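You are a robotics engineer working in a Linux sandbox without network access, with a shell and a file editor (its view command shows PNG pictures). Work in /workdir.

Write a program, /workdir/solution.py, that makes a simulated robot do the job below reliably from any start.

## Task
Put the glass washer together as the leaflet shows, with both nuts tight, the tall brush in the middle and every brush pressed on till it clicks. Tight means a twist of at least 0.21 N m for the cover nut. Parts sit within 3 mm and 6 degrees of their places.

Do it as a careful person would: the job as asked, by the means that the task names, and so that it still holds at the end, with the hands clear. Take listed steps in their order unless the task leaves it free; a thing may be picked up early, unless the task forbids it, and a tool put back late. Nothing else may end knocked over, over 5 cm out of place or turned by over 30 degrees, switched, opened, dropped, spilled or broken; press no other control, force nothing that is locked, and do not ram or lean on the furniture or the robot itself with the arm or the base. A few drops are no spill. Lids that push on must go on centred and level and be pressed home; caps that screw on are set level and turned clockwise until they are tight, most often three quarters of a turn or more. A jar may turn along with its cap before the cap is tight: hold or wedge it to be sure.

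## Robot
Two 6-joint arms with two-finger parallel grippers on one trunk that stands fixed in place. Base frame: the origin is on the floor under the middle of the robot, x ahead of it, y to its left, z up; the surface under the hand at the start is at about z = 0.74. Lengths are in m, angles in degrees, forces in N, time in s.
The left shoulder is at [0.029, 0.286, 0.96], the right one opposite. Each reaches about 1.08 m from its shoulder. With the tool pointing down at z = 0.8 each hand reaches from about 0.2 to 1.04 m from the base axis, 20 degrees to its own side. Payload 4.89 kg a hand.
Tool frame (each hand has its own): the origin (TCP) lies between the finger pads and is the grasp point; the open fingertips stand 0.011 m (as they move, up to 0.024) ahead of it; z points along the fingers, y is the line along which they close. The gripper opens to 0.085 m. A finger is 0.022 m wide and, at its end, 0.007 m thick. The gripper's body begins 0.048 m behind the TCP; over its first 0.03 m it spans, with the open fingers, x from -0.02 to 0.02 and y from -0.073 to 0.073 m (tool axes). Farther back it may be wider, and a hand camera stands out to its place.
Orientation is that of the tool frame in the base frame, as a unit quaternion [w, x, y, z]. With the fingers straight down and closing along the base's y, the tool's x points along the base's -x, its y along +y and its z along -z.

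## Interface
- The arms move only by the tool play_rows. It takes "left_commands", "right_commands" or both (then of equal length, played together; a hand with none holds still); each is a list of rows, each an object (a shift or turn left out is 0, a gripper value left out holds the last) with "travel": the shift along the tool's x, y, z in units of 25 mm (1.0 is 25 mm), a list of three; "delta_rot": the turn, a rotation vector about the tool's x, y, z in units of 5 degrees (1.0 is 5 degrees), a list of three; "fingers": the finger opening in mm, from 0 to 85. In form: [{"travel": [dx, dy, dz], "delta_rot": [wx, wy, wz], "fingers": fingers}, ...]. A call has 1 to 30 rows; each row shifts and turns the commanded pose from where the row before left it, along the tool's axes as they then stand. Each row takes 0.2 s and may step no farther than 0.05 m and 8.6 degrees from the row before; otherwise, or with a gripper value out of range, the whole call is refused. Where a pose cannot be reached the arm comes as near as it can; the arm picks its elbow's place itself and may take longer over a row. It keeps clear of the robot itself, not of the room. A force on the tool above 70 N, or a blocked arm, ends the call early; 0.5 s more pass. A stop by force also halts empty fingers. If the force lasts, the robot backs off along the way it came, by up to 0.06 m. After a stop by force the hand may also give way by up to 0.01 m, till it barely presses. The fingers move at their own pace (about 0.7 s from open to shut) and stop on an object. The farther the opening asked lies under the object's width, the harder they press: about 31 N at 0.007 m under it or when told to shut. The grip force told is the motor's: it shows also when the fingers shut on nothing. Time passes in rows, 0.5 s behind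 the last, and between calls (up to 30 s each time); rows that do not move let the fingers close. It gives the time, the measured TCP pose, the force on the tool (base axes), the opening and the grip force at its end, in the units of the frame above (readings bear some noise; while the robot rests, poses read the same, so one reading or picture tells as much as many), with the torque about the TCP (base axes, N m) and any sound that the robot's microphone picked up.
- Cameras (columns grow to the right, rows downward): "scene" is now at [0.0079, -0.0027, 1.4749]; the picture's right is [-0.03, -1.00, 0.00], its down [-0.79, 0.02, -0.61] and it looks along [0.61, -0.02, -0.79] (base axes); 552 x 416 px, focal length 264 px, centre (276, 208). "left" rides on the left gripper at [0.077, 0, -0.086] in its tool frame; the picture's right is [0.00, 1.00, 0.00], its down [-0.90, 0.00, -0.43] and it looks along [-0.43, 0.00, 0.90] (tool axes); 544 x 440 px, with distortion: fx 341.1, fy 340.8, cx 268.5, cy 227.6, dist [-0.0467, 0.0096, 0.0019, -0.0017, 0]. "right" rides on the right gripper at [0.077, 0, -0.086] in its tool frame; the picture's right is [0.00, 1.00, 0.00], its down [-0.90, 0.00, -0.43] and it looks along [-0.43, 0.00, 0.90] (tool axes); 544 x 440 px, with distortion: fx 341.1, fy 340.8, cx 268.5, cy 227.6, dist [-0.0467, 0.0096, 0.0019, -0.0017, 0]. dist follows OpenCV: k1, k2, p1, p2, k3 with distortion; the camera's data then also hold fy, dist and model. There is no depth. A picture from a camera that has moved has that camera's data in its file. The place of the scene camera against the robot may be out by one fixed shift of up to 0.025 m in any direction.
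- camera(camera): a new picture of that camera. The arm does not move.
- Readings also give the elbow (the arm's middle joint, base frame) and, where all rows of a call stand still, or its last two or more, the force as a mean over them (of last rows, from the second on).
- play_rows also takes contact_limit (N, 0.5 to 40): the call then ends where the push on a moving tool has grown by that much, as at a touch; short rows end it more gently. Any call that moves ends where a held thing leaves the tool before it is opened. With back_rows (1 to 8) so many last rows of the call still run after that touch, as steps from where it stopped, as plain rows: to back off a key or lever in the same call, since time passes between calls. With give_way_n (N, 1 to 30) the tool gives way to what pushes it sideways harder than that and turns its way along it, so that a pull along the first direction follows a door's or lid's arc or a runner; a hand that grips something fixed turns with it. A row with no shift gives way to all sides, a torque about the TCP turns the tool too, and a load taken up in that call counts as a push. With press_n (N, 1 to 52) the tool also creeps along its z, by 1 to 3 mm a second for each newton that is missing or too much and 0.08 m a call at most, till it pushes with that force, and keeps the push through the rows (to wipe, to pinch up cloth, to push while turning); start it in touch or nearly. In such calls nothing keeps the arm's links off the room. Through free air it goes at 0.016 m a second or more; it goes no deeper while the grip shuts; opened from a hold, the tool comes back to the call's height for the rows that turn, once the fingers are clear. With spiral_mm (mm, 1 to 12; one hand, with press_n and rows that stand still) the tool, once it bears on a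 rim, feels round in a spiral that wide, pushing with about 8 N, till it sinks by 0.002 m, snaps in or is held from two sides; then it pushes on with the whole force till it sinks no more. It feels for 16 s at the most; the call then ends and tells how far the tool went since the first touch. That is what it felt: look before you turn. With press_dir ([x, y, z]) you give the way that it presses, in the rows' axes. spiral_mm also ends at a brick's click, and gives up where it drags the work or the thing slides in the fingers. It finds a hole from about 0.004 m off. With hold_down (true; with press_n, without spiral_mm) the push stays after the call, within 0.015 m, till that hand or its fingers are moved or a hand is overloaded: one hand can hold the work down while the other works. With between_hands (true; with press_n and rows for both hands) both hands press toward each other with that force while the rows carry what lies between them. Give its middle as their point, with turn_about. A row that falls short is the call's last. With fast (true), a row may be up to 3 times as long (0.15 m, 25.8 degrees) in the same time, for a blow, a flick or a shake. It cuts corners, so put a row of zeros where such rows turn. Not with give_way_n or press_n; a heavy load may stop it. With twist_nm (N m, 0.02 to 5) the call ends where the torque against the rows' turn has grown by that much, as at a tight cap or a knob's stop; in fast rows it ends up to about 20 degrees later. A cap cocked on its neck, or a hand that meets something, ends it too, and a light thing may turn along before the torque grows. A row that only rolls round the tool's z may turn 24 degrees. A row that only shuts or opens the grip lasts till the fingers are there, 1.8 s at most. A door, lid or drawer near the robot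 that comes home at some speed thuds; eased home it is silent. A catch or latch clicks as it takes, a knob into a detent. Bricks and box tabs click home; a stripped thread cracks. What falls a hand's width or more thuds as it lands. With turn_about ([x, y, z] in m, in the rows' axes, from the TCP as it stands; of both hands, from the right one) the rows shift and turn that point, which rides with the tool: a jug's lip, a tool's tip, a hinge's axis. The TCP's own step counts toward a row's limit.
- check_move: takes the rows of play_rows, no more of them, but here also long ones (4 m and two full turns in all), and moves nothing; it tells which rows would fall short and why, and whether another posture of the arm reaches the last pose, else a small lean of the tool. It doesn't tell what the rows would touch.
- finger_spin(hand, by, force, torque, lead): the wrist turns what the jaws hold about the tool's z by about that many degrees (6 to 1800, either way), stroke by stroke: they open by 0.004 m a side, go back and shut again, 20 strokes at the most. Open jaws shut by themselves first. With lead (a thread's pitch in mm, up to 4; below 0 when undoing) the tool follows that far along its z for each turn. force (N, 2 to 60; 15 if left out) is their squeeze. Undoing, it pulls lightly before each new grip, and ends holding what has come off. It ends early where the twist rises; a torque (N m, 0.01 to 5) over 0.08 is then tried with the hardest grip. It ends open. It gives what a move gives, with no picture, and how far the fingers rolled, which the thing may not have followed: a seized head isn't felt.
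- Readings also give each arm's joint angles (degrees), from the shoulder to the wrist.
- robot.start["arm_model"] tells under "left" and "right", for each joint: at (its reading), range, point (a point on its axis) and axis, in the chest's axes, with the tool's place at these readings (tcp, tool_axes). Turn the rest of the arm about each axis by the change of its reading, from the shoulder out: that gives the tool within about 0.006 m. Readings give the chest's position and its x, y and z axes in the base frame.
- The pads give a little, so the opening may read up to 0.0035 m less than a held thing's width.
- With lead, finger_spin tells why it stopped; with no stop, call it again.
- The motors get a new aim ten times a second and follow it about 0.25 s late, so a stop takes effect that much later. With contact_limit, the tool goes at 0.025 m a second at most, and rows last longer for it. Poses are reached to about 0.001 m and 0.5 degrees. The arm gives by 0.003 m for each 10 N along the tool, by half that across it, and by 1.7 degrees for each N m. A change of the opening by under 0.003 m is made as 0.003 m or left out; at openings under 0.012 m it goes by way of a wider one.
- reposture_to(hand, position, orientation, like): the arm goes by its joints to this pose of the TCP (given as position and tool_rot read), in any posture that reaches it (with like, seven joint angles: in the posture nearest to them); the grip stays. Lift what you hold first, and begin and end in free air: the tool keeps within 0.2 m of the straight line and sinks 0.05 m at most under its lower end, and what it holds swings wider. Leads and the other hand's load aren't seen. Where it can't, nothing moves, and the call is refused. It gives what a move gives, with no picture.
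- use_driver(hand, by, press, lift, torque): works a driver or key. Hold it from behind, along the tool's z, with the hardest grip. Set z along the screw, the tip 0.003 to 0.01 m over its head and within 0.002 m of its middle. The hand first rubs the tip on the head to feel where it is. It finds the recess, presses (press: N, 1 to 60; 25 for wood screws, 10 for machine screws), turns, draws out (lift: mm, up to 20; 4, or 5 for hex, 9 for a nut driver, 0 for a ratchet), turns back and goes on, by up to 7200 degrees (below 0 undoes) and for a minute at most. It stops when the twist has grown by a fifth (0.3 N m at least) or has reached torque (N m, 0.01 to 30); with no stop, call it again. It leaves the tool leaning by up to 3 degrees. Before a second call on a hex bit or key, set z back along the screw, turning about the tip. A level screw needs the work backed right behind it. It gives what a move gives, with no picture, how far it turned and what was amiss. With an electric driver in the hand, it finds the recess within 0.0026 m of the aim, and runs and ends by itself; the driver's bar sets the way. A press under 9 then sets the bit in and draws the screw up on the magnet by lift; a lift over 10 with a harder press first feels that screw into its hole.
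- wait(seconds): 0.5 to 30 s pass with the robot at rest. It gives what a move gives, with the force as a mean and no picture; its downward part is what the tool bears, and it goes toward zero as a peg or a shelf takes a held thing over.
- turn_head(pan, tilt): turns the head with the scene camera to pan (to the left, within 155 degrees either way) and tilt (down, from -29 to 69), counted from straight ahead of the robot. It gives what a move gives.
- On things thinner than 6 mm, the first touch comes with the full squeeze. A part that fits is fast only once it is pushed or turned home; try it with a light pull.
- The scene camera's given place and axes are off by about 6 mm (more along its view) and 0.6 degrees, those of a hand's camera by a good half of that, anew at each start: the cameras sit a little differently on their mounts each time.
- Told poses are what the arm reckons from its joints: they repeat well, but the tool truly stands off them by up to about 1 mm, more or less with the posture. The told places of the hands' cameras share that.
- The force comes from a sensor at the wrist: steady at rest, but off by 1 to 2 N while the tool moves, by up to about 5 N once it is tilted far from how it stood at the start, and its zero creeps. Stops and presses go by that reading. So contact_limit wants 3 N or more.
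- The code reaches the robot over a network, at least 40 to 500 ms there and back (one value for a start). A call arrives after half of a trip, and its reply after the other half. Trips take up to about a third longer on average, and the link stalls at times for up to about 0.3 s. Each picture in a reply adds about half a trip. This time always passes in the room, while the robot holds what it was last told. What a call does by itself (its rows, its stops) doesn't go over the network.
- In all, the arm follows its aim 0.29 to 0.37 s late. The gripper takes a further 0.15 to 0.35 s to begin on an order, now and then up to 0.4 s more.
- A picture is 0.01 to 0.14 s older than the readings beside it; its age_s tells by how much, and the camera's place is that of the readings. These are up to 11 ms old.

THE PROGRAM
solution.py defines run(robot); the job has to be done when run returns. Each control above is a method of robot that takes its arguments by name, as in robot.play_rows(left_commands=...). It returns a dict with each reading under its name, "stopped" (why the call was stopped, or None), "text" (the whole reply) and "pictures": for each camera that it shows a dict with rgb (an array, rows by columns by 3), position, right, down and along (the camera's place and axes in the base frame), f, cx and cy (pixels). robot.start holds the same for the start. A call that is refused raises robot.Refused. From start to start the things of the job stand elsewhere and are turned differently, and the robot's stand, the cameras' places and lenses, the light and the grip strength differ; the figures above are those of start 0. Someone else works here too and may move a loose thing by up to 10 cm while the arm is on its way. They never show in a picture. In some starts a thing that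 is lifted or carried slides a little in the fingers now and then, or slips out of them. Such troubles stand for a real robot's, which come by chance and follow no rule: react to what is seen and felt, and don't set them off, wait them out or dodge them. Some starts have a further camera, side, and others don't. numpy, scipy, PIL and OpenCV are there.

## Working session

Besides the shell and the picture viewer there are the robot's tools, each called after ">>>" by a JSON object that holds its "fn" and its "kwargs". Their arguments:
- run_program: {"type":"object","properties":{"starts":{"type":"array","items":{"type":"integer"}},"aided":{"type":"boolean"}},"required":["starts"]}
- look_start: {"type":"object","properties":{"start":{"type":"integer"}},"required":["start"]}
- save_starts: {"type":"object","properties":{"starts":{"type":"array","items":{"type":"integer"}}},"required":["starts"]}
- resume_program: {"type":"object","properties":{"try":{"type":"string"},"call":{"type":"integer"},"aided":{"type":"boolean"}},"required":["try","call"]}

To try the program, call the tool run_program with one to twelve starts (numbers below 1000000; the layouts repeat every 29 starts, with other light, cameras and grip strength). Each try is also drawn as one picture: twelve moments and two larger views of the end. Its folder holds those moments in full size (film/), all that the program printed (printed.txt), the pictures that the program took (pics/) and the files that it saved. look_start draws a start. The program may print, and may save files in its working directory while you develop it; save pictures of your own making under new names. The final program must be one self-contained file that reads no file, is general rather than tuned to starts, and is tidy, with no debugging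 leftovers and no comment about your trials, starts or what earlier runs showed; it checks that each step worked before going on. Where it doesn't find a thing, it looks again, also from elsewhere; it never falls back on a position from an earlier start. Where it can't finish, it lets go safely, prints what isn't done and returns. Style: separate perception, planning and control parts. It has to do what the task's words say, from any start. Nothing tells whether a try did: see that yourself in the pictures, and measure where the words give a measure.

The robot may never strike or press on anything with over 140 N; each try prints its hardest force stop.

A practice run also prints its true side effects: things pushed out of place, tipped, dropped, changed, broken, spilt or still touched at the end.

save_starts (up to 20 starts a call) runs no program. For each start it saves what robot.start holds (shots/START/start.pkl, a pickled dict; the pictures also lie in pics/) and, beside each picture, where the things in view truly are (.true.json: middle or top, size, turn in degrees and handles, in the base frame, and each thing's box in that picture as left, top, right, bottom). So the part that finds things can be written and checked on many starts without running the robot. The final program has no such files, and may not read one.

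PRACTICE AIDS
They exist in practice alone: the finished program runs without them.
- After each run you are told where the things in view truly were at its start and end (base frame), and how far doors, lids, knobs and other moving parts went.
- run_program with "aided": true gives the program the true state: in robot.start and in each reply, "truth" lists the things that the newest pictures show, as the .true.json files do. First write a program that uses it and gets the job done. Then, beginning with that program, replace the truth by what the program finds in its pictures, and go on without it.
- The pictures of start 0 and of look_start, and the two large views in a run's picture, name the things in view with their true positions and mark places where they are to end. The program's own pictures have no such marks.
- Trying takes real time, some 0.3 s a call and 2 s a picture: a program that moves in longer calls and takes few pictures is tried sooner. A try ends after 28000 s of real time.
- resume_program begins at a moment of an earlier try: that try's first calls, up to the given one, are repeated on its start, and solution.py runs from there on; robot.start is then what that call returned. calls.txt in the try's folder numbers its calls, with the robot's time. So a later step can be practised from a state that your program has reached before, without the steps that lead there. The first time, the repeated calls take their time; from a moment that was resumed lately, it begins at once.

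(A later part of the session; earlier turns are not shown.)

```bash
cd /workdir; sed -n 118,170p src/p3_planning.py; cat src/p5_job.py
```

```text
        best, best_merit = None, -np.inf
        for cost, poses, body, choice in sorted(options, key=lambda option: option[0]):
            if -cost <= best_merit:
                break
            room = self.room(poses, body)
            merit = min(room / 0.015 - 1, 0) - cost
            if room > 0.002 and merit > best_merit:
                best, best_merit = choice, merit
        return best, best_merit

    def _risk(self, poses, needs, body, limit):
        """Grows with the room that is lacking along the poses. Not worked out beyond the limit."""
        risk = 0.0
        for tool_pose, need in zip(poses[::-1], needs[::-1]):
            risk += (max(need - self._distance(tool_frame(tool_pose)(body)), 0) / 0.016) ** 2
            if risk >= limit:
                return risk
        reached, arm_room = self._arm_room(poses)
        under_way = np.linalg.norm(poses[:, :3] - poses[0, :3], axis=1) > 0.05
        return risk + np.sum(under_way & ~reached) + np.sum((np.maximum(needs - arm_room, 0) / 0.016) ** 2)

    def route(self, start, goal, body, height_cost):
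        """The cheapest way that is clear, else the one most nearly so, else None.

        Near its ends a way needs no more room than those have themselves.
        """
        ends = np.array([start, goal])
        reached, arm_rooms = self._arm_room(ends)
        if not reached[1]:
            return None
        end_rooms = np.minimum([self._distance(tool_frame(end)(body)) for end in ends], arm_rooms)
        best, least = None, 1.0
        for way in ways(start, goal, height_cost):
            poses = poses_along(way, 0.02, 12)
            away = np.linalg.norm(poses[:, None, :2] - ends[:, :2], axis=2)
            needs = np.minimum((end_rooms - 0.002 + 0.15 * away).min(axis=1), self.CLEAR)
            risk = self._risk(poses, needs, body, least)
            if risk < least:
                best, least = way[1:], risk
            if least < 0.05:
                break
        return best


# --------------------------------------------------------------------------------------
# Grips
# --------------------------------------------------------------------------------------

@dataclass
class Handling:
    """How a kind of part is held and put on."""
    width: float        # between the pads
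    height: float       # of the grip from above, over the part's foot


# ======================================================================================
# The job
# ======================================================================================

class Job:
    TRIES = 8
    NUT_TORQUE = 0.32       # in N m: half as much again as counts as tight
    NUT_PITCH = 0.00125
    SURVEYS = [((0.40, 0.66), (0.44, 0.14), 0), ((0.30, 0.53, 0.74), (0.56, 0.30, 0.02), 0),
               ((0.36, 0.62), (0.50, 0.22, -0.06), -50)]        # the camera's x and y, the hand's yaw

    def __init__(self, robot):
        self.link = Link(robot)
        self.hands = [Hand(self.link, side) for side in SIDES]  # the one at work comes first
        self.scene = Scene()
        self.to_do = list(SEATS)
        self.ready = False

    # --- moving about ----------------------------------------------------------------

    def other(self, hand):
        return next(other for other in self.hands if other is not hand)

    def go(self, hand, goal, fingers=None, tolerance=0.004):
        """Moves a hand by a clear way that is in reach. Tells whether there is one."""
        for _ in range(4):
            way = self.scene.plan_route(hand, self.other(hand), goal, max(hand.gap, fingers or 0))
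            if way is None:
                break
            if hand.reaches(*way):
                hand.move(*way, fingers=fingers, tolerance=tolerance)
                return True
        return False

    def park(self, hand):
        homes = [pose([x, y * SIDES[hand.side], 1.10]) for x, y in ((0.40, 0.62), (0.48, 0.58), (0.55, 0.62))]
        if not alike(homes, hand.aim).any() and not any(self.go(hand, home, tolerance=0.01) for home in homes):
            raise Trouble(f"the {hand.side} hand cannot get out of the way")

    def set_to_work(self, hand):
        self.hands = [hand, self.other(hand)]
        self.park(self.hands[1])

    def travel(self, hand, goal, fingers=None):
        self.set_to_work(hand)
        if not self.go(hand, goal, fingers):
            raise Trouble(f"the {hand.side} hand finds no clear way")

    def views_from(self, hand, *places):
        """A picture from each place, which is a list of poses, if one of these is free."""
        self.set_to_work(hand)
        space = self.scene.space(hand)
        return [hand.look() for poses in places
                if any(space.room([p], body_of(OPEN)) > 0.02 and self.go(hand, p, OPEN, 0.01) for p in poses)]

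    # --- finding things --------------------------------------------------------------

    def survey(self, number):
        """Pictures of the whole table; each number has its own places."""
        xs, ys, yaw = self.SURVEYS[number % len(self.SURVEYS)]
        views = []
        for hand in list(self.hands):
            sign = SIDES[hand.side]
            spots = [(x, y * sign, 1.18) for row, y in enumerate(ys) for x in xs[::(-1) ** row]]
            views += self.views_from(hand, *([viewing_pose(spot, 0, yaw * sign, -15)] for spot in spots))
        return views

    def take_stock(self, views, first=0):
        """Finds everything anew in the views of a survey, and makes the others while anything is missing."""
        scene = self.scene
        hints = [thing for thing in scene.things(self.hands[0]) if not thing.astray]
        found = [thing for thing in hints if thing.shape is LEAFLET]
        for number in range(len(self.SURVEYS)):
            missing = scene.stock() - Counter(thing.shape for thing in found)
            if missing:
                found += search(missing, self.survey(first + number) if number else views, found, hints)
        LOG("stock", self, found)
        scene.loose = [thing for thing in found if thing.shape is not scene.washer_shape()]
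        washers = [thing for thing in found if thing not in scene.loose]
        if washers:
            scene.move_washer(self.hands[0], washers[0].frame)
        elif not self.ready:
            raise Trouble("the base is not to be seen")

    def view_spot(self, hand, spot, *angles):
        """Pictures of a spot from nearby, one for each yaw and pitch."""
        places = ([viewing_pose(spot, distance, *pair) for distance in (0.26, 0.30, 0.34, 0.40)] for pair in angles)
        return self.views_from(hand, *places)

    def view_washer(self, hand, *angles):
        return self.view_spot(hand, self.scene.base[hand.side]([0, 0, 0.03]), *angles)

    def examine(self, guess):
        """Looks from all round for a part near the guess, and sees how it rests. Returns it, or None."""
        hand = max(self.hands, key=lambda hand: SIDES[hand.side] * guess.middle[1])
        views = self.view_spot(hand, guess.middle, (120, 0), (0, 10), (0, -30), (-120, 0))
        known = self.scene.pieces(hand, guess)
        thing = search_astray(guess, views, known) if len(views) > 1 else None
        LOG("examined", hand, guess, thing, len(views))
        return thing

    def find_strays(self, views, before):
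        """Examines the parts that are not where they were before, and the likely places of missing ones."""
        scene = self.scene
        for thing in [thing for thing in scene.loose if thing.shape in HANDLING and not taken(thing, before)]:
            seen = self.examine(thing)
            if seen and seen.astray:
                scene.loose[scene.loose.index(thing)] = seen
        for shape in (scene.stock() - Counter(thing.shape for thing in scene.loose)).elements():
            if shape in HANDLING:
                guesses = suspects(shape, views, scene.pieces(self.hands[0]))[:3]
                seen = next(filter(None, map(self.examine, guesses)), None)
                if seen:
                    scene.add(self.hands[0], seen)

    def get_ready(self):
        """Finds the base, calibrates both cameras on it, and then finds the rest."""
        scene = self.scene
        for hand in self.hands:
            hand.rise_to(1.08)
        views = self.survey(0)
        own = {hand: [view for view in views if view.mount is hand.mount] for hand in self.hands}
        for hand in self.hands:
            hand.mount.balance(own[hand])
        self.take_stock(views)
        bases, close = {}, []
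        for hand in list(self.hands):
            sign = SIDES[hand.side]
            around = self.view_washer(hand, (70 * sign, 0), (0, -25), (0, 15), (-70 * sign, 10), (-140 * sign, -10))
            base = calibrate(hand.mount, scene.washer(hand), around + own[hand])
            base = fit(base, around, reach=0.002)
            LOG("calibrated", hand, base)
            if not base.shows(0.85, 1.2):
                raise Trouble("the base is not where it was seen")
            bases[hand.side] = base.frame
            close += around
        self.take_stock(views + close)
        quarter = turn_to_studs(base, close)
        scene.base = {side: frame @ quarter for side, frame in bases.items()}
        self.ready = True

    def inspect(self, seat=None):
        """Sees where the washer stands now, and that this seat has its part. Brushes are felt instead."""
        scene, first, missed = self.scene, self.hands[0], 0
        for hand, near in [(first, first.aim[3]), (first, 50), (first, -50), (self.other(first), 0)]:
            across_corner = near + wrap(scene.base[hand.side].yaw + 45 - near, 90)
            for view in self.view_washer(hand, (across_corner, 0)):
                washer = fit_washer(scene.washer(hand), view, scene.loose)
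                LOG("washer", hand, self, washer)
                if washer.shows(0.8, 0.15):
                    scene.move_washer(hand, washer.frame)
                    if seat is None or seat.shape in BRUSHES:
                        return
                    place = scene.seat_frame(hand, seat)
                    play = (0.003, 0.003, HANDLING[seat.shape].rest, 0, 0, 0.02)
                    part = fit(Thing(seat.shape, place), [view], spread=play, reach=0.008)
                    LOG("part", hand, self, seat, part)
                    if part.shows(0.45, 0.25) and np.linalg.norm((part.frame.origin - place.origin)[:2]) < 0.008:
                        return
                    missed += 1
        if missed:
            scene.filled.remove(seat)
        raise Trouble(f"{seat.name} is not in its place" if missed else "the base is not where it was")

    # --- taking ----------------------------------------------------------------------

    def close_in(self, hand, thing, grip):
        """Hovers over the thing till the grip planned and the thing as seen from there agree."""
        for _ in range(4):
            self.travel(hand, grip.above, grip.opening)
            seen = fit(thing, [hand.look()], self.scene.pieces(hand, thing))
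            LOG("pre", hand, thing, seen, grip)
            if not seen.shows(0.6, 0.2):
                raise Trouble(f"the {thing.shape.name} is not where it was seen")
            thing.frame, planned = seen.frame, grip
            grip = self.scene.plan_grip(hand, thing, planned)[0]
            if grip is None:
                break
            if grip.is_like(planned):
                return grip
        raise Trouble(f"the {thing.shape.name} cannot be gripped")

    def take(self, hand, thing, grip):
        """Grips the thing, and notes how it sits in the fingers."""
        grip = self.close_in(hand, thing, grip)
        hand.move(advanced(grip.above, 0.01), tolerance=0.001)
        if not hand.reaches(grip.pose) or hand.feel_to(grip.pose):
            raise Trouble(f"the fingers do not get round the {thing.shape.name}")
        if not (hand.clasp() if thing.astray else hand.grip(thing.shape)):
            raise Trouble(f"the {thing.shape.name} was not gripped")
        load = Thing(thing.shape, tool_frame(hand.measured).inverse @ thing.frame)
        if thing.shape in BRUSHES:
            load = between_pads(load)
        elif not thing.astray:
            view = hand.look()
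            seen = fit(thing, [view], self.scene.things(hand, thing), reach=0.006)
            LOG("gripped", hand, thing, seen, view)
            if seen.score > 0.45:
                load.frame = view.tool.inverse @ seen.frame
            elif seen.seen > 0.35:
                raise Trouble(f"the {thing.shape.name} is not between the fingers as it should be")
        if thing.astray and hand.feel_to(raised(hand.aim, 0.012), limit=12):
            raise Trouble(f"the {thing.shape.name} is stuck")
        hand.load = load

    def pick(self, things):
        """Takes up one of these things. Returns the hand that has it, or None if none can be gripped."""
        plan = self.scene.plan_pick(self.hands, things)
        if plan is None:
            return None
        thing, hand, grip = plan
        try:
            self.take(hand, thing, grip)
        except Trouble:
            self.scene.failed.append(grip.pose)
            raise
        finally:
            self.scene.loose.remove(thing)
        hand.move(raised(hand.aim, 0.025))
        return hand

    def check_load(self, hand):
        """Sees how the load sits in the fingers now. Returns the picture."""
        view, load = hand.look(), hand.load
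        seen = fit_load(load, view, SIDE_PLAY if load.lies else HANDLING[load.shape].play)
        LOG("held", hand, load, seen, view)
        if seen.score < 0.45 or not hand.holds(load.shape):
            raise Trouble(f"the {load.shape.name} does not sit in the fingers as it should")
        if load.shape is not GEAR or np.linalg.norm((seen.frame.origin - load.frame.origin) / [1.8, 1.8, 3]) > 0.001:
            hand.load = seen
        if (load.frame.inverse @ seen.frame).tilt > 11:
            raise Trouble(f"the {load.shape.name} has swung round between the pads")
        return view

    def hand_over(self, giver):
        """Passes a brush held by its side to the other hand, which takes it by its top."""
        taker, shape = self.other(giver), giver.load.shape
        gap, approach = Scene.HANDOVER_GAP, Scene.HANDOVER_APPROACH
        giving = self.scene.plan_handover(giver, taker)
        if giving is None:
            raise Trouble("there is no room to hand the brush over")
        self.travel(giver, giving)

        def taking():
            return taking_pose(taker.side, Thing(shape, tool_frame(giver.measured) @ giver.load.frame))
        if not self.go(taker, advanced(taking(), -approach), gap):
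            raise Trouble(f"the {taker.side} hand finds no way to the brush")
        self.check_load(giver)
        taker.move(advanced(taking(), 0.01 - approach), tolerance=0.001)
        if taker.feel_to(taking()) or not taker.grip(shape):
            raise Trouble("the brush was not handed over")
        taker.load = held_by_top(shape)
        giver.set_fingers(gap)
        giver.move(advanced(giver.aim, -approach))
        return taker

    # --- putting on ------------------------------------------------------------------

    def hover(self, hand, seat, yaw):
        """Brings the load right over its seat. Returns the pose at which it would be seated."""
        scene, entry = self.scene, HANDLING[seat.shape].entry
        self.travel(hand, raised(posing(hand.load, scene.seat_frame(hand, seat), yaw), entry + 0.015))
        view = self.check_load(hand)
        washer = fit(scene.washer(hand), [view], [*scene.loose, Thing(seat.shape, view.tool @ hand.load.frame)])
        LOG("base", hand, self, washer)
        shift = np.linalg.norm(washer.frame.origin - scene.base[hand.side].origin)
        if washer.seen > 0.1 and (washer.score < 0.4 or (washer.score > 0.85 and shift > 0.005)):
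            raise Trouble("the base is not where it was")
        seated = posing(hand.load, scene.seat_frame(hand, seat), yaw)
        hand.move(raised(seated, entry + 0.010), tolerance=0.0006)
        return seated

    @staticmethod
    def slide_on(hand, seated):
        """Lowers the load, feeling for its pin, stud or shaft if it bears on it. Tells whether it went on."""
        rest, spirals = seated[2] + HANDLING[hand.load.shape].rest, 0
        for _ in range(6):
            if not hand.feel_to(at_height(hand.aim, seated[2] - 0.012)):
                return False
            LOG("touch", hand, seated)
            before = hand.measured[2]
            if before < rest:
                return True
            hand.press(8)
            LOG("push", hand, seated)
            if hand.measured[2] > max(before - 0.002, rest):
                if spirals == 2:
                    return False
                hand.press(8, spiral=0.005)
                LOG("spiral", hand, seated)
                spirals += 1
                if np.linalg.norm(hand.measured[:2] - seated[:2]) > 0.007:
                    return False
        return False

    def click(self, hand):
        """Presses a brush on till it clicks. Tells whether it did, or else holds against a light pull."""
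        for force in (22, 30, 38):
            hand.press(force, rows=6)
            LOG("press", hand)
            if "snap" in self.link.sounds:
                return True
        return hand.feel_to(raised(hand.aim, 0.006), limit=4)

    def put_on(self, shape):
        """Fetches a part of that shape and leaves it on a seat, which is returned."""
        hand = self.pick([thing for thing in self.scene.loose if thing.shape is shape and not thing.astray])
        if hand is None:
            raise Trouble(f"no {shape.name} is to be had")
        if hand.load.lies:
            hand = self.hand_over(hand)
        plan = self.scene.plan_placing(hand, hand.load, hand.aim[3])[0]
        if plan is None:
            raise Trouble(f"there is no room to put the {shape.name} on")
        seat, yaw = plan
        for _ in range(3):
            seated = self.hover(hand, seat, yaw)
            self.link.sounds = ""
            if self.slide_on(hand, seated) and (shape not in BRUSHES or self.click(hand)):
                hand.ease()
                hand.set_fingers(HANDLING[shape].release)
                self.scene.filled.append(seat)
                hand.move(raised(hand.aim, 0.075))
                return seat
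            hand.move(at_height(hand.aim, seated[2] + HANDLING[shape].entry + 0.015))
        raise Trouble(f"{seat.name} does not go on")

    def get_round(self, hand, spot):
        """Lowers the open fingers round a nut on its stud."""
        hand.move(raised(spot, 0.035), fingers=HANDLING[NUT].opening, tolerance=0.001)
        if hand.feel_to(spot):
            raise Trouble("the fingers do not get round the nut")

    def is_down(self, hand, spot, seat):
        """Feels for the top of a nut with the fingertips."""
        gap = 0.012
        down = self.scene.seat_frame(hand, seat).origin[2] + NUT.height + fingertip(gap)
        hand.move(at_height(spot, down + 0.018))
        hand.set_fingers(gap)
        touched = hand.feel_to(at_height(spot, down - 0.005))
        height = hand.measured[2] - down
        LOG("top", hand, touched, round(height * 1000, 1))
        hand.move(at_height(spot, down + 0.045))
        return touched and height < 0.003

    def tighten(self, seat):
        """Screws a nut down. One that jams before it is down is undone by a turn for the next try."""
        plan = self.scene.plan_tightening(self.hands, seat)
        if plan is None:
            raise Trouble(f"there is no room to turn {seat.name}")
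        hand, spot = plan
        self.travel(hand, raised(spot, 0.05), HANDLING[NUT].opening)
        self.get_round(hand, spot)
        for _ in range(12):
            tight = hand.screw(360, self.NUT_TORQUE, self.NUT_PITCH)
            LOG("screw", hand, spot)
            hand.move(spot, fingers=HANDLING[NUT].opening, tolerance=0.001)
            if tight and self.is_down(hand, spot, seat):
                return
            if tight:
                self.get_round(hand, spot)
                hand.screw(-360, 2 * self.NUT_TORQUE, self.NUT_PITCH)
                break
        raise Trouble(f"{seat.name} does not get tight on the cover")

    def next_step(self):
        """Finishes the part that is on its seat already, or else fetches the next."""
        if not self.ready:
            self.get_ready()
            return
        begun = [seat for seat in self.to_do if seat in self.scene.filled]
        seat = begun[0] if begun else self.put_on(self.to_do[0].shape)
        self.inspect(seat)
        if seat.shape is NUT:
            self.tighten(seat)
            self.inspect(seat)
        self.to_do.remove(seat)
        LOG("done", self.hands[0], seat)

    # --- recovering ------------------------------------------------------------------

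    def put_down(self, hand):
        """The load may hang lower than is known, so it is carried with some height to spare."""
        self.set_to_work(hand)
        hand.rise_to(hand.aim[2] + 0.05)
        spot = self.scene.plan_put_down(hand)
        if spot is None:
            raise Trouble(f"there is no room to put the {hand.load.shape.name} down")
        self.travel(hand, raised(spot, 0.06))
        hand.feel_to(raised(spot, -0.012))
        hand.set_fingers(HANDLING[hand.load.shape].opening)
        hand.back_out(0.06)

    def free_hands(self):
        """Draws the hands back, and sets what they still hold on the table."""
        for hand in sorted(self.hands, key=lambda hand: hand.load is not None):
            if hand.load and hand.squeezes:
                self.put_down(hand)
            elif hand.load or hand.aim[2] < 0.98:
                hand.set_fingers(hand.gap + 0.012 if hand.squeezes else hand.gap)
                hand.back_out(0.06)
            hand.rise_to(0.98)

    def recover(self, attempt):
        """Frees the hands and finds everything anew. A part astray is taken up, for the next try to set down."""
        self.free_hands()
        if self.ready:
            before = [thing for thing in self.scene.loose if not thing.astray]
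            views = self.survey(attempt)
            self.take_stock(views, attempt)
            self.find_strays(views, before)
            if self.pick([thing for thing in self.scene.loose if thing.astray]):
                raise Trouble("a part has fallen awry")
            self.inspect()

    def assemble(self):
        """Does step after step, and gives up when one has failed too often."""
        failures = 0
        while self.to_do:
            try:
                if failures:
                    self.recover(failures - 1)
                self.next_step()
                failures = 0
            except Trouble as trouble:
                LOG("TROUBLE", trouble)
                failures += 1
                if failures == self.TRIES:
                    raise
                print(f"Looking again because {trouble}.")

    def stand_back(self, hand):
        """Leaves the hand well clear of the washer, facing it."""
        base = self.scene.base.get(hand.side)
        if base is None or not self.go(hand, viewing_pose(base.origin, 0.62, -70 * SIDES[hand.side], 12), OPEN, 0.01):
            self.park(hand)

    def clear_away(self):
        for _ in range(2):
            with suppress(Trouble):
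                self.free_hands()
        for hand in self.hands:
            with suppress(Trouble):
                self.stand_back(hand)


def run(robot):
    job = Job(robot)
    try:
        job.assemble()
    except Trouble as trouble:
        print(f"Gave up because {trouble}. Not done: {', '.join(seat.name for seat in job.to_do)}.")
    finally:
        job.clear_away()
```

```bash
cd /workdir; cat src/p0_head.py src/p4_control.py; cat dev/ready.py dev/t_cands.py dev/t_ph.py; ls dev; ls runs* 2>/dev/null | tail -30
```

```text
"""Assembles the five-brush glass washer as its leaflet shows.

Order of work: five gears, the cover, both nuts, the tall brush, the four short brushes.
Everything is found with the two hand cameras, by fitting the parts' outlines to the pictures.
A brush that lies on its side is passed to the other hand, which takes it by its top. When a check
fails, the hands are freed, the table is surveyed anew and the step is tried again.

The file has these parts:

    geometry    poses, and the shapes of the parts and of the hand
    perception  pictures in, places of things out
    planning    which hand, which grip, which way
    control     the robot's calls
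    job         the steps, their checks and their retries

Lengths are in metres, angles in degrees, forces in newtons.
"""
import re
from collections import Counter
from contextlib import suppress
from dataclasses import dataclass, field, replace
from functools import cache, cached_property
from itertools import product

import cv2
import numpy as np
from scipy import ndimage
from scipy.spatial import ConvexHull, cKDTree
from scipy.spatial.transform import Rotation



# ======================================================================================
# Control
# ======================================================================================

class Trouble(Exception):
    """A step went wrong in a way that looking again and retrying may mend."""


class Link:
    """The robot's calls, with its newest readings and the sounds heard so far."""

    def __init__(self, robot):
        self.robot, self.readings, self.sounds = robot, dict(robot.start), ""

    def call(self, name, **arguments):
        try:
            reply = getattr(self.robot, name)(**arguments)
        except self.robot.Refused as refusal:
            raise Trouble(f"the robot refused a call: {refusal}") from None
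        self.readings.update(reply)
        self.sounds += str(reply.get("heard") or "")
        return reply


class Hand:
    """One arm with its gripper and camera.

    Rows continue from the commanded pose, which the robot does not report. `aim` is the
    estimate of it, kept true by the measured pose after each move.
    """
    ROW_SHIFT, ROW_TURN, CALL_ROWS = 0.045, 8.0, 30
    GIVE = 0.0004       # how far the aim lies beyond the tool for each newton of push

    def __init__(self, link, side):
        self.link, self.side = link, side
        self.arm = Arm(link.readings, side)
        self.aim = self.measured
        self.mount = Mount(link.readings["pictures"][side], tool_frame(self.aim))
        self.load = None        # the thing held, in the tool's frame

    def _reading(self, name):
        return self.link.readings[f"{self.side}_{name}"]

    @property
    def measured(self):
        w, x, y, z = self._reading("tool_rot")
        frame = Frame(self._reading("position"), Rotation.from_quat([x, y, z, w]).as_matrix())
        return pose_of(frame, self.arm.rough_yaw(self._reading("joint angles")))

    @property
    def gap(self):
        return self._reading("finger_gap")

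    @property
    def squeezes(self):
        return self._reading("grasp_force") > 8

    def holds(self, shape):
        return self.squeezes and -0.004 < self.gap - HANDLING[shape].width < 0.003

    def look(self):
        return View(self.link.call("camera", camera=self.side)["pictures"][self.side], self.mount, self.gap)

    def _rows(self, poses):
        frames = [tool_frame(p) for p in [self.aim, *poses]]
        changes = [before.inverse @ after for before, after in zip(frames, frames[1:])]
        return [{"travel": (change.origin / 0.025).tolist(),
                 "delta_rot": (Rotation.from_matrix(change.axes).as_rotvec(degrees=True) / 5).tolist()}
                for change in changes]

    def _play(self, rows, **options):
        """Tells why the rows ended early, or nothing if they did not."""
        reply = self.link.call("play_rows", **{f"{self.side}_commands": rows}, **options)
        stop = reply["stopped"] or ("out of reach" if "out of reach" in reply["text"] else "")
        if stop:
            self.aim = self.measured
        return stop

    def _follow(self, waypoints, fingers=None, **options):
        """Plays the way through the waypoints, gently with a load. Tells why it ended early, if it did."""
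        pace = HANDLING[self.load.shape].pace if self.load else 1.0
        poses = poses_along([self.aim, *waypoints], self.ROW_SHIFT * pace, self.ROW_TURN * pace)
        for first in range(0, len(poses), self.CALL_ROWS):
            part = poses[first:first + self.CALL_ROWS]
            rows = self._rows(part)
            if fingers is not None and first == 0:
                rows[0]["fingers"] = fingers * 1000
            stop = self._play(rows, **options)
            if stop == "out of reach":
                self.arm.refused.append(part[-1])
            if stop:
                return stop
            self.aim = part[-1]
        return ""

    def reaches(self, *waypoints):
        """Asks the robot whether the way is in reach, and remembers where it is not."""
        poses = poses_along([self.aim, *waypoints], 0.03, 15)
        poses = poses[::-int(np.ceil(len(poses) / self.CALL_ROWS))][::-1]
        reply = self.link.call("check_move", **{f"{self.side}_commands": self._rows(poses)})
        short = re.search(r"would fall short\D*(\d+)", reply["text"])
        if short:
            self.arm.refused.append(poses[int(short[1]) - 1])
        return not short

    def move(self, *waypoints, fingers=None, tolerance=0.004):
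        """Goes through free air, and mends the end pose if it is off by more than the tolerance."""
        for _ in range(3):
            stop = self._follow(waypoints, fingers)
            if stop:
                raise Trouble(f"the {self.side} hand did not get there: {stop}")
            if self.load and not self.squeezes:
                raise Trouble(f"the {self.side} hand has lost the {self.load.shape.name}")
            error = self.measured - self.aim
            shift, angle = np.linalg.norm(error[:3]), np.abs(error[3:]).max()
            self.aim = self.aim + error * np.repeat([1 if shift > 0.0013 else 0.35, 1 if angle > 0.7 else 0.35], 3)
            if shift < tolerance and angle < 0.7:
                return
            waypoints, fingers = waypoints[-1:], None

    def feel_to(self, goal, limit=5.0):
        """Goes slowly in a straight line. Tells whether it touched something on the way."""
        start = self.aim
        stop = self._follow([goal], contact_limit=limit)
        if "force on the tool changed" in stop:
            way = goal - start
            self.aim = start + way * np.dot(self.measured[:3] - start[:3], way[:3]) / np.dot(way[:3], way[:3])
        elif stop:
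            raise Trouble(f"the {self.side} hand was stopped: {stop}")
        return bool(stop)

    def back_out(self, distance):
        """Draws back along the fingers, as far as it can."""
        self._follow([advanced(self.aim, -distance)])

    def rise_to(self, z):
        """Goes straight up to that height, as far as it can."""
        if self.aim[2] < z:
            self._follow([at_height(self.aim, z)])

    def set_fingers(self, gap):
        """Whatever they held is no longer counted as a load."""
        self.load = None
        self._play([{"fingers": min(gap, OPEN) * 1000}])

    def grip(self, shape):
        """Shuts the fingers firmly on a thing of that shape. Tells whether they hold it."""
        self.set_fingers(HANDLING[shape].width - 0.010)
        return self.holds(shape)

    def clasp(self):
        """Shuts the fingers on whatever is between them. Tells whether there is something."""
        self.set_fingers(0)
        return self.squeezes and self.gap > 0.008

    def press(self, force, rows=3, spiral=None):
        """Presses straight down, feeling round for a hole if a spiral's width is given, and eases off."""
        options = {"spiral_mm": spiral * 1000} if spiral else {}
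        if not self._play([{}] * rows, press_n=force, press_dir=(-tool_frame(self.aim).axes[2]).tolist(), **options):
            self.aim = raised(self.measured, -self.GIVE * force)
        self.ease()

    def ease(self):
        """Takes the downward push off the tool."""
        push = self._reading("force")[2]
        if push > 2:
            self.rise_to(self.aim[2] + self.GIVE * (push - 1))

    def screw(self, degrees, torque, pitch):
        """Turns what is between the fingers, clockwise for positive degrees. Tells whether it got that tight."""
        lead = np.sign(degrees) * pitch * 1000
        reply = self.link.call("finger_spin", hand=self.side, by=degrees, force=15, torque=torque, lead=lead)
        self.aim, stop = self.measured, reply["stopped"] or ""
        if "nothing" in stop:
            raise Trouble(f"the {self.side} hand has nothing to turn")
        return "rose to the torque" in stop
exec(open('/workdir/dev/t_leaf.py').read().replace("__name__=='__main__'","False"))
def ready(name):
    """views of get_ready, calibrated: survey, close, first stock, truth"""
    V,T=survey(name,n=60)
    far=lambda v:v.told.origin[2]>1.17
    views=V[:8]; k=8
    while far(V[k]) and abs(V[k].told.origin[2]-1.18)<0.003: k+=1
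    extra=V[8:k]; close=[]; first=V[k].side
    for side in (first,[s for s in SIDES if s!=first][0]):
        around=[]
        while len(around)<5 and V[k].side==side: around.append(V[k]); k+=1
        close.append(around)
    return views,extra,close,T
def calibrated(name):
    views,extra,close,T=ready(name)
    F=search(KIT,views)
    base=[f for f in F if f.shape is BASE][0]
    for around in close: calibrate(around[0].mount,base,around+[v for v in views if v.mount is around[0].mount])
    return views,extra,close[0]+close[1],F,T
def real(f,T): return any(f.shape is t.shape and np.linalg.norm((f.middle-t.middle)[:2])<0.015 for t in T)
import sys
ARG=sys.argv[1:]
exec(open('/workdir/dev/ready.py').read())
names=[os.path.basename(d) for d in sorted(glob.glob('/workdir/runs/03[078]_start*'))+sorted(glob.glob('/workdir/runs/029_start*'))]
names=names[::-1][int(ARG[0])::2]
out={}
for name in names:
    try: views,extra,close,F,T=calibrated(name)
    except Exception as e: print(name,'skip',repr(e)); continue
    V=views+close; C=[]
    orig=fit_by_hand
    def spy(g,v,o):
        t=orig(g,v,o); C.append(t); return t
    fit_by_hand=spy
    known=[f for f in F if f.shape is LEAFLET]
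    G=known+search(KIT-Counter([LEAFLET]),V,known,F)
    fit_by_hand=orig
    pack=lambda t:(t.shape.name,t.frame.origin,t.frame.axes,t.score,t.seen)
    out[name]=dict(errors={v.side:v.mount.error for v in V},F=[pack(t) for t in F],G=[pack(t) for t in G],C=[pack(t) for t in C])
    ph=[c for c in C if sureness(c)>0.5 and not any(np.linalg.norm((c.middle-g.middle)[:2])<0.07 for g in G+T)]
    print(name,len(extra),'n',len(G),'least %.2f'%min(sureness(g) for g in G),'unlisted',[(g.shape.name,g.middle[:2].round(2).tolist(),round(sureness(g),2)) for g in G if not real(g,T) and sureness(g)<0.8 and g.shape is not LEAFLET],'| rivals',[(c.shape.name,c.middle[:2].round(2).tolist(),round(sureness(c),2),round(c.seen,2)) for c in sorted(ph,key=sureness,reverse=True)[:2]],flush=True)
    pickle.dump(out,open(f'/workdir/dev/cands{ARG[0]}.pkl','wb'))
exec(open('/workdir/dev/ready.py').read())
views,extra,close,F,T=calibrated('038_start157'); print(len(views),len(extra),len(close))
V=views+close
known=[f for f in F if f.shape is LEAFLET]
G=search(KIT-Counter([LEAFLET]),V,known,F)
for f in G: print(f.shape.name,f.middle.round(3),'%.2f %.2f %.2f'%(f.score,f.seen,sureness(f)),real(f,T))
t=[t for t in T if t.shape is TALL_BRUSH][0]; g=fit_by_hand(t,V,[]); print('true tall',g.score,g.seen,sureness(g))
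B=[f for f in G if f.shape is TALL_BRUSH]
ims=[]
for v in V:
    e=[v.edges(b,0.003,v.hidden) for b in B+[g]]
    if any(x is not None for x in e):
        print([None if x is None else (round(x.seen,2),int(x.found.sum()),len(x.found)) for x in e]); ims.append(overlay(v,B+[g]))
while len(ims)%3: ims.append(0*ims[0])
cv2.imwrite('/tmp/s.png',np.vstack([np.hstack(ims[k:k+3]) for k in range(0,len(ims),3)]))
build.py
cam0.py
cands0.pkl
cands1.pkl
collect.py
colstat.py
drops.py
dump.py
ends.py
fit0.py
he0_L.npy
he0_R.npy
hooks.py
layouts.pkl
layouts.py
lib.py
meas.py
ready.py
sheet.py
stats.py
sub.py
sum.py
sum2.py
t_astray.py
t_c.py
t_c2.py
t_cal.py
t_cal2.py
t_cal3.py
t_cands.py
t_case.py
t_g.py
t_held.py
t_held2.py
t_kit.py
t_kit2.py
t_leaf.py
t_leaf2.py
t_moved.py
t_paint.py
t_paint2.py
t_ph.py
t_plan.py
t_route.py
t_shift.py
t_survey.py
t_survey2.py
t_table.py
t_table2.py
tmp_view.py
unused.py
x_drop.py
x_part.py
x_reach.py
x_slip.py
xlib.py
033_start134
034_start134
035_start134
036_start134
037_start136
037_start137
037_start138
037_start139
037_start140
037_start141
037_start142
037_start143
037_start144
037_start145
037_start146
037_start163
038_start147
038_start148
038_start149
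038_start150
038_start151
038_start152
038_start153
038_start154
038_start155
038_start156
038_start157
038_start158
039_start157
040_start157
```

```bash
cd /workdir; cat dev/t_table.py; echo ------; cat dev/t_table2.py; echo -----; cat dev/t_leaf.py; echo ----; cat dev/lib.py | head -80; echo ---; cat dev/build.py; cat src/p1_geometry.py
```

```text
import sys
ARG=sys.argv[1:]
exec(open('/workdir/dev/ready.py').read())
names=[os.path.basename(d) for d in sorted(glob.glob('/workdir/runs/03[078]_start*'))+sorted(glob.glob('/workdir/runs/029_start*'))]
out={}
for want in [eval(a) for a in ARG[1:]]:
  for name in names[::1 if want==(0,0) else 3]:
    V,T=survey(name)
    if any(want): V,T=survey(name,[w/level(V,s) if w else 1 for w,s in zip(want,SIDES)])
    out[name,want]=paint_map(V,'beyond',TABLE,()).astype(np.float16)
pickle.dump(out,open(f'/tmp/maps{ARG[0]}.pkl','wb'))
------
exec(open('/workdir/dev/lib.py').read())
M={**pickle.load(open('/tmp/maps0.pkl','rb')),**pickle.load(open('/tmp/maps1.pkl','rb'))}
xs,ys=GRID[:,0,0],GRID[0,:,1]
W,H=800,220; ims=[]
for want in [(0,0),(254,0),(245,245),(80,80)]:
    row=[]
    for ax in (0,1):
        im=np.full((H,W,3),255,np.uint8)
        for f in (0.25,0.5,0.75): cv2.line(im,(0,int(H*f)),(W,int(H*f)),(200,200,200))
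        for (n,w),m in M.items():
            if w!=want: continue
            m=m.astype(float); band=m[:,np.abs(ys)<0.6] if ax==0 else m[(xs>0.3)&(xs<0.95)].T
            p=band.mean(axis=1); c=[int(x) for x in np.random.randint(0,200,3)]
            cv2.polylines(im,[np.c_[np.linspace(0,W,len(p)),H/2-p*H/2*0.98].astype(np.int32)],False,c)
        cv2.putText(im,f'{want} {"xy"[ax]}',(300,20),0,0.6,(0,0,255),2); row.append(im)
    ims.append(np.hstack(row))
cv2.imwrite('/tmp/s.png',np.vstack(ims))
-----
exec(open('/workdir/dev/lib.py').read())
L=pickle.load(open('dev/layouts.pkl','rb'))
def runs():
    seen={}
    for d in sorted(glob.glob('/workdir/runs/0*_start*')):
        n=os.path.basename(d)
        if int(n[:3])>=19 and len(glob.glob(d+'/pics/*.png'))>50 and int(n[:3]) not in (25,26,27,28): seen[int(n.split('start')[1])]=n
    return seen
def survey(name,gain=(1,1),n=8):
    d=f'/workdir/runs/{name}/pics/'; k=int(name.split('start')[1]); st=pickle.load(open(f'/workdir/shots/{k%29}/start.pkl','rb'))
    M={s:Mount(st['pictures'][s],rtool(st,s)) for s in SIDES}; V=[]
    for f in sorted(glob.glob(d+'*.png'),key=lambda f:int(os.path.basename(f).split('_')[0])):
        m,s=os.path.basename(f)[:-4].split('_')
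        if s in SIDES and int(m)>0 and len(V)<n:
            p=json.load(open(f[:-4]+'.json')); p['rgb']=np.clip(cv2.imread(f)[...,::-1]*float(gain[s=='right']),0,255).astype(np.uint8); v=View(p,M[s],OPEN); v.side=s; V.append(v)
    for s in SIDES: M[s].balance([v for v in V[:8] if v.side==s])
    return V,[true_thing(t) for t in L[k%29]]
def level(V,side):
    P=box(np.arange(0.35,0.75,0.01),np.arange(-0.3,0.3,0.01),[TABLE]); x=[]
    for v in V:
        if v.side==side: g=v.sample(v.rgb[...,1],v.project(P)[0][:,None],-1).ravel(); x+=list(g[g>=0])
    return np.percentile(x,70)
if __name__=='__main__':
    A=[]
    for k,n in runs().items():
        V,T=survey(n); A.append((k,level(V,'left'),level(V,'right')))
    A=np.array(A); print(len(A),np.percentile(A[:,1:],[0,10,50,75,90,95,100]).round()); print(A[np.argsort(-A[:,1:].max(axis=1))[:10]].round()); print(np.corrcoef(A[:,1],A[:,2])[0,1])
----
import pickle,glob,sys,time,os
for _f in sorted(glob.glob('/workdir/src/p*.py'), key=lambda f: f.replace('_','0')):
    exec(compile(open(_f).read(),_f,'exec'))
np.set_printoptions(suppress=True, precision=4, linewidth=170)
BASE=washer_shape()
KIT=Scene().stock()
NAMES={'glass washer base':BASE,'brush gear':GEAR,'gear cover':COVER,'tall brush':TALL_BRUSH,'short brush':SHORT_BRUSH,'cover nut':NUT,'leaflet':LEAFLET}
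def rtool(r,side):
    w,x,y,z=r[f'{side}_tool_rot']; return Frame(r[f'{side}_position'],Rotation.from_quat([x,y,z,w]).as_matrix())
def true_thing(t):
    sh=NAMES[t['name']]; c=t['centre']
    if sh in BRUSHES and c[2]<0.775:
        R=turn('z',t['yaw'])@turn('y',90); return Thing(sh,Frame(np.array([c[0],c[1],0.766])-R[:,2]*sh.height/2,R))
    if sh is LEAFLET:
        f=upright(c[0],c[1],TABLE,t['yaw']+90); return Thing(sh,f.nudged([-0.0965,0,0,0,0,0]))
    return Thing(sh,upright(c[0],c[1],TABLE,t['yaw']))
def load(f):
    d=pickle.load(open(f,'rb')); st=d['start']
    M={s:Mount(st['pictures'][s],rtool(st,s)) for s in SIDES}
    for s in d['shots']: s['view']=View(s['pic'],M[s['side']],s['gap'])
    for s in SIDES: M[s].balance([x['view'] for x in d['shots'] if x['side']==s and x['tag']=='survey'])
    d['M']=M; d['true']=[true_thing(t) for t in d['things']]; return d
def overlay(v,things=(),sc=1,reach=0.003,mask=True,others=()):
    im=cv2.resize(v.rgb[...,::-1],None,fx=sc,fy=sc,interpolation=cv2.INTER_CUBIC)
    P=lambda p:tuple(np.round((p+0.5)*sc-0.5).astype(int))
    if mask:
        cs,_=cv2.findContours(cv2.resize(v.hidden.astype(np.uint8),None,fx=sc,fy=sc),cv2.RETR_LIST,cv2.CHAIN_APPROX_SIMPLE); cv2.drawContours(im,cs,-1,(255,0,255),1)
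    for t in things:
        e=v.edges(t,reach,v.hidden|v.silhouette([s for o in others for s in o.solids],1))
        if e is None: continue
        px=v.project(t.frame(e.points))[0]
        for p,q,f in zip(px,e.pixels,e.found):
            cv2.circle(im,P(p),1,(0,0,255),-1)
            if f: cv2.circle(im,P(q),0 if sc<2 else 1,(0,255,0),-1)
    return im
def sheet(ims,cols,out='/tmp/s.png',sc=1,rot=True):
    ims=[cv2.resize(i[::-1,::-1] if rot else i,None,fx=sc,fy=sc,interpolation=cv2.INTER_AREA) for i in ims]
    ims=[cv2.resize(i,ims[0].shape[1::-1]) for i in ims]
    while len(ims)%cols: ims.append(np.zeros_like(ims[0]))
    cv2.imwrite(out,np.vstack([np.hstack(ims[k:k+cols]) for k in range(0,len(ims),cols)]))
def crop(v,im,t,size,sc):
    c=v.project(t.middle)[0]*sc; return cv2.getRectSubPix(im,(size,size),(float(c[0]),float(c[1])))
SH={s.name:s for s in KIT}
def LOG(*a): pass
def loadrun(name):
    d=pickle.load(open(glob.glob(f'/workdir/runs/*{name}')[-1]+'/data.pkl','rb')); M={}
    for s,(o,a,e,w) in d['mounts'].items():
        m=Mount.__new__(Mount); m.on_tool=Frame(o,a); m.error=e; m.white=w; M[s]=m
    V=[]
    for s in d['shots']:
        o,a=s['told']; v=View(dict(rgb=s['rgb'],position=o,right=a[:,0],down=a[:,1],along=a[:,2],f=s['focal'][0],fy=s['focal'][1],cx=s['centre'][0],cy=s['centre'][1],dist=s['dist']),M[s['side']],s['gap'])
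        v.side=s['side']; v.truth=s['truth']; v.load=s['load'] and Thing(SH[s['load'][0]],Frame(*s['load'][1:])); V.append(v)
    d['V']=V; d['M']=M; d['base']={s:Frame(*f) for s,f in d['base'].items()}; return d
import json
def loadpics(name):
    """Views of a run of the final build, from its pics folder."""
    d=f'/workdir/runs/{name}/pics/'; k=int(name.split('start')[1]); st=pickle.load(open(f'/workdir/shots/{k%29}/start.pkl','rb'))
    M={s:Mount(st['pictures'][s],rtool(st,s)) for s in SIDES}; V=[]
    for f in sorted(glob.glob(d+'*.png')):
        n,s=os.path.basename(f)[:-4].split('_')
        if s in SIDES and int(n)>0:
            p=json.load(open(f[:-4]+'.json')); p['rgb']=cv2.imread(f)[...,::-1].copy(); v=View(p,M[s],OPEN); v.side=s; v.n=int(n); V.append(v)
    for s in SIDES: M[s].balance([v for v in V[:8] if v.side==s])
    return V
---
import sys,glob,re
src=''.join(open(f).read() for f in sorted(glob.glob('/workdir/src/p*.py'),key=lambda f:f.replace('_','0')))
if 'final' in sys.argv: src=re.sub(r'^ *LOG\(.*\n','',src,flags=re.M)
else:
    src+=open('/workdir/dev/hooks.py').read()
    for f in sys.argv[1:]: src+='\n'+open(f).read()
compile(src,'solution.py','exec'); open('/workdir/solution.py','w').write(src); print(len(src.splitlines()),'lines')

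# ======================================================================================
# Geometry
# ======================================================================================

SIDES = {"left": 1, "right": -1}
UP = np.array([0.0, 0.0, 1.0])
FINGERS_DOWN = np.diag([-1.0, 1.0, -1.0])
CAMERA_PLACE = np.array([0.077, 0.0, -0.086])    # in the tool's frame
CAMERA_AXIS = np.array([-0.431, 0.0, 0.902])
OPEN = 0.085


def turn(axis, degrees):
    """The rotation matrix about the axis "x", "y" or "z"."""
    c, s = np.cos(np.radians(degrees)), np.sin(np.radians(degrees))
    return np.array({"x": [[1, 0, 0], [0, c, -s], [0, s, c]],
                     "y": [[c, 0, s], [0, 1, 0], [-s, 0, c]],
                     "z": [[c, -s, 0], [s, c, 0], [0, 0, 1]]}[axis], dtype=float)


def swung(start, end, limit=180):
    """The least rotation that turns one direction into another, or toward it by so many degrees."""
    axis = np.cross(start, end)
    angle = min(np.arctan2(np.linalg.norm(axis), np.dot(start, end)), np.radians(limit))
    return Rotation.from_rotvec(angle * unit(axis + [0, 1e-12, 0])).as_matrix()


def wrap(angle, period=360.0):
    return (angle + period / 2) % period - period / 2


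def heading(vector):
    return float(np.degrees(np.arctan2(vector[1], vector[0])))


def unit(vector):
    return np.asarray(vector, float) / np.linalg.norm(vector, axis=-1, keepdims=True)


@dataclass
class Frame:
    """A place and its axes (the columns of a matrix)."""
    origin: np.ndarray
    axes: np.ndarray = field(default_factory=lambda: np.eye(3))

    def __post_init__(self):
        self.origin = np.array(self.origin, float)

    def __call__(self, points):
        return np.asarray(points, float) @ self.axes.T + self.origin

    def __matmul__(self, other):
        return Frame(self(other.origin), self.axes @ other.axes)

    @property
    def inverse(self):
        return Frame(-self.origin @ self.axes, self.axes.T)

    @property
    def yaw(self):
        return heading(self.axes[:, 0])

    @property
    def tilt(self):
        return float(np.degrees(np.arccos(np.clip(self.axes[2, 2], -1, 1))))

    def nudged(self, step):
        """Shifted by step[:3] along its own axes and turned by the rotation vector step[3:]."""
        return self @ Frame(step[:3], Rotation.from_rotvec(step[3:]).as_matrix())


def upright(x, y, z, yaw=0.0):
    return Frame([x, y, z], turn("z", yaw))


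def pose(position, yaw=0.0, pitch=0.0, roll=0.0):
    """A tool pose. All angles 0: fingers down, camera toward the robot. Yaw counts whole turns."""
    return np.array([*position, yaw, pitch, roll], float)


def tool_frame(tool_pose):
    yaw, pitch, roll = tool_pose[3:]
    return Frame(tool_pose[:3], turn("z", yaw) @ turn("y", -pitch) @ turn("x", roll) @ FINGERS_DOWN)


def pose_of(frame, near_yaw):
    yaw, pitch, roll = Rotation.from_matrix(frame.axes @ FINGERS_DOWN).as_euler("ZYX", degrees=True)
    return pose(frame.origin, near_yaw + wrap(yaw - near_yaw), -pitch, roll)


def raised(tool_pose, height):
    return tool_pose + np.array([0, 0, height, 0, 0, 0])


def at_height(tool_pose, z):
    return raised(tool_pose, z - tool_pose[2])


def advanced(tool_pose, distance):
    """The pose moved along the fingers."""
    return pose(tool_frame(tool_pose)([0, 0, distance]), *tool_pose[3:])


def alike(poses, other):
    """Whether poses are much the same as the other one."""
    return np.linalg.norm((poses - other) / [0.04, 0.04, 0.04, 50, 10, 10], axis=-1) < 1


def viewing_pose(target, distance, yaw=0.0, pitch=0.0):
    """The tool pose at which the hand camera looks at the target from that distance."""
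    axes = tool_frame(pose([0, 0, 0], yaw, pitch)).axes
    return pose(np.asarray(target) - axes @ (CAMERA_AXIS * distance + CAMERA_PLACE), yaw, pitch)
```

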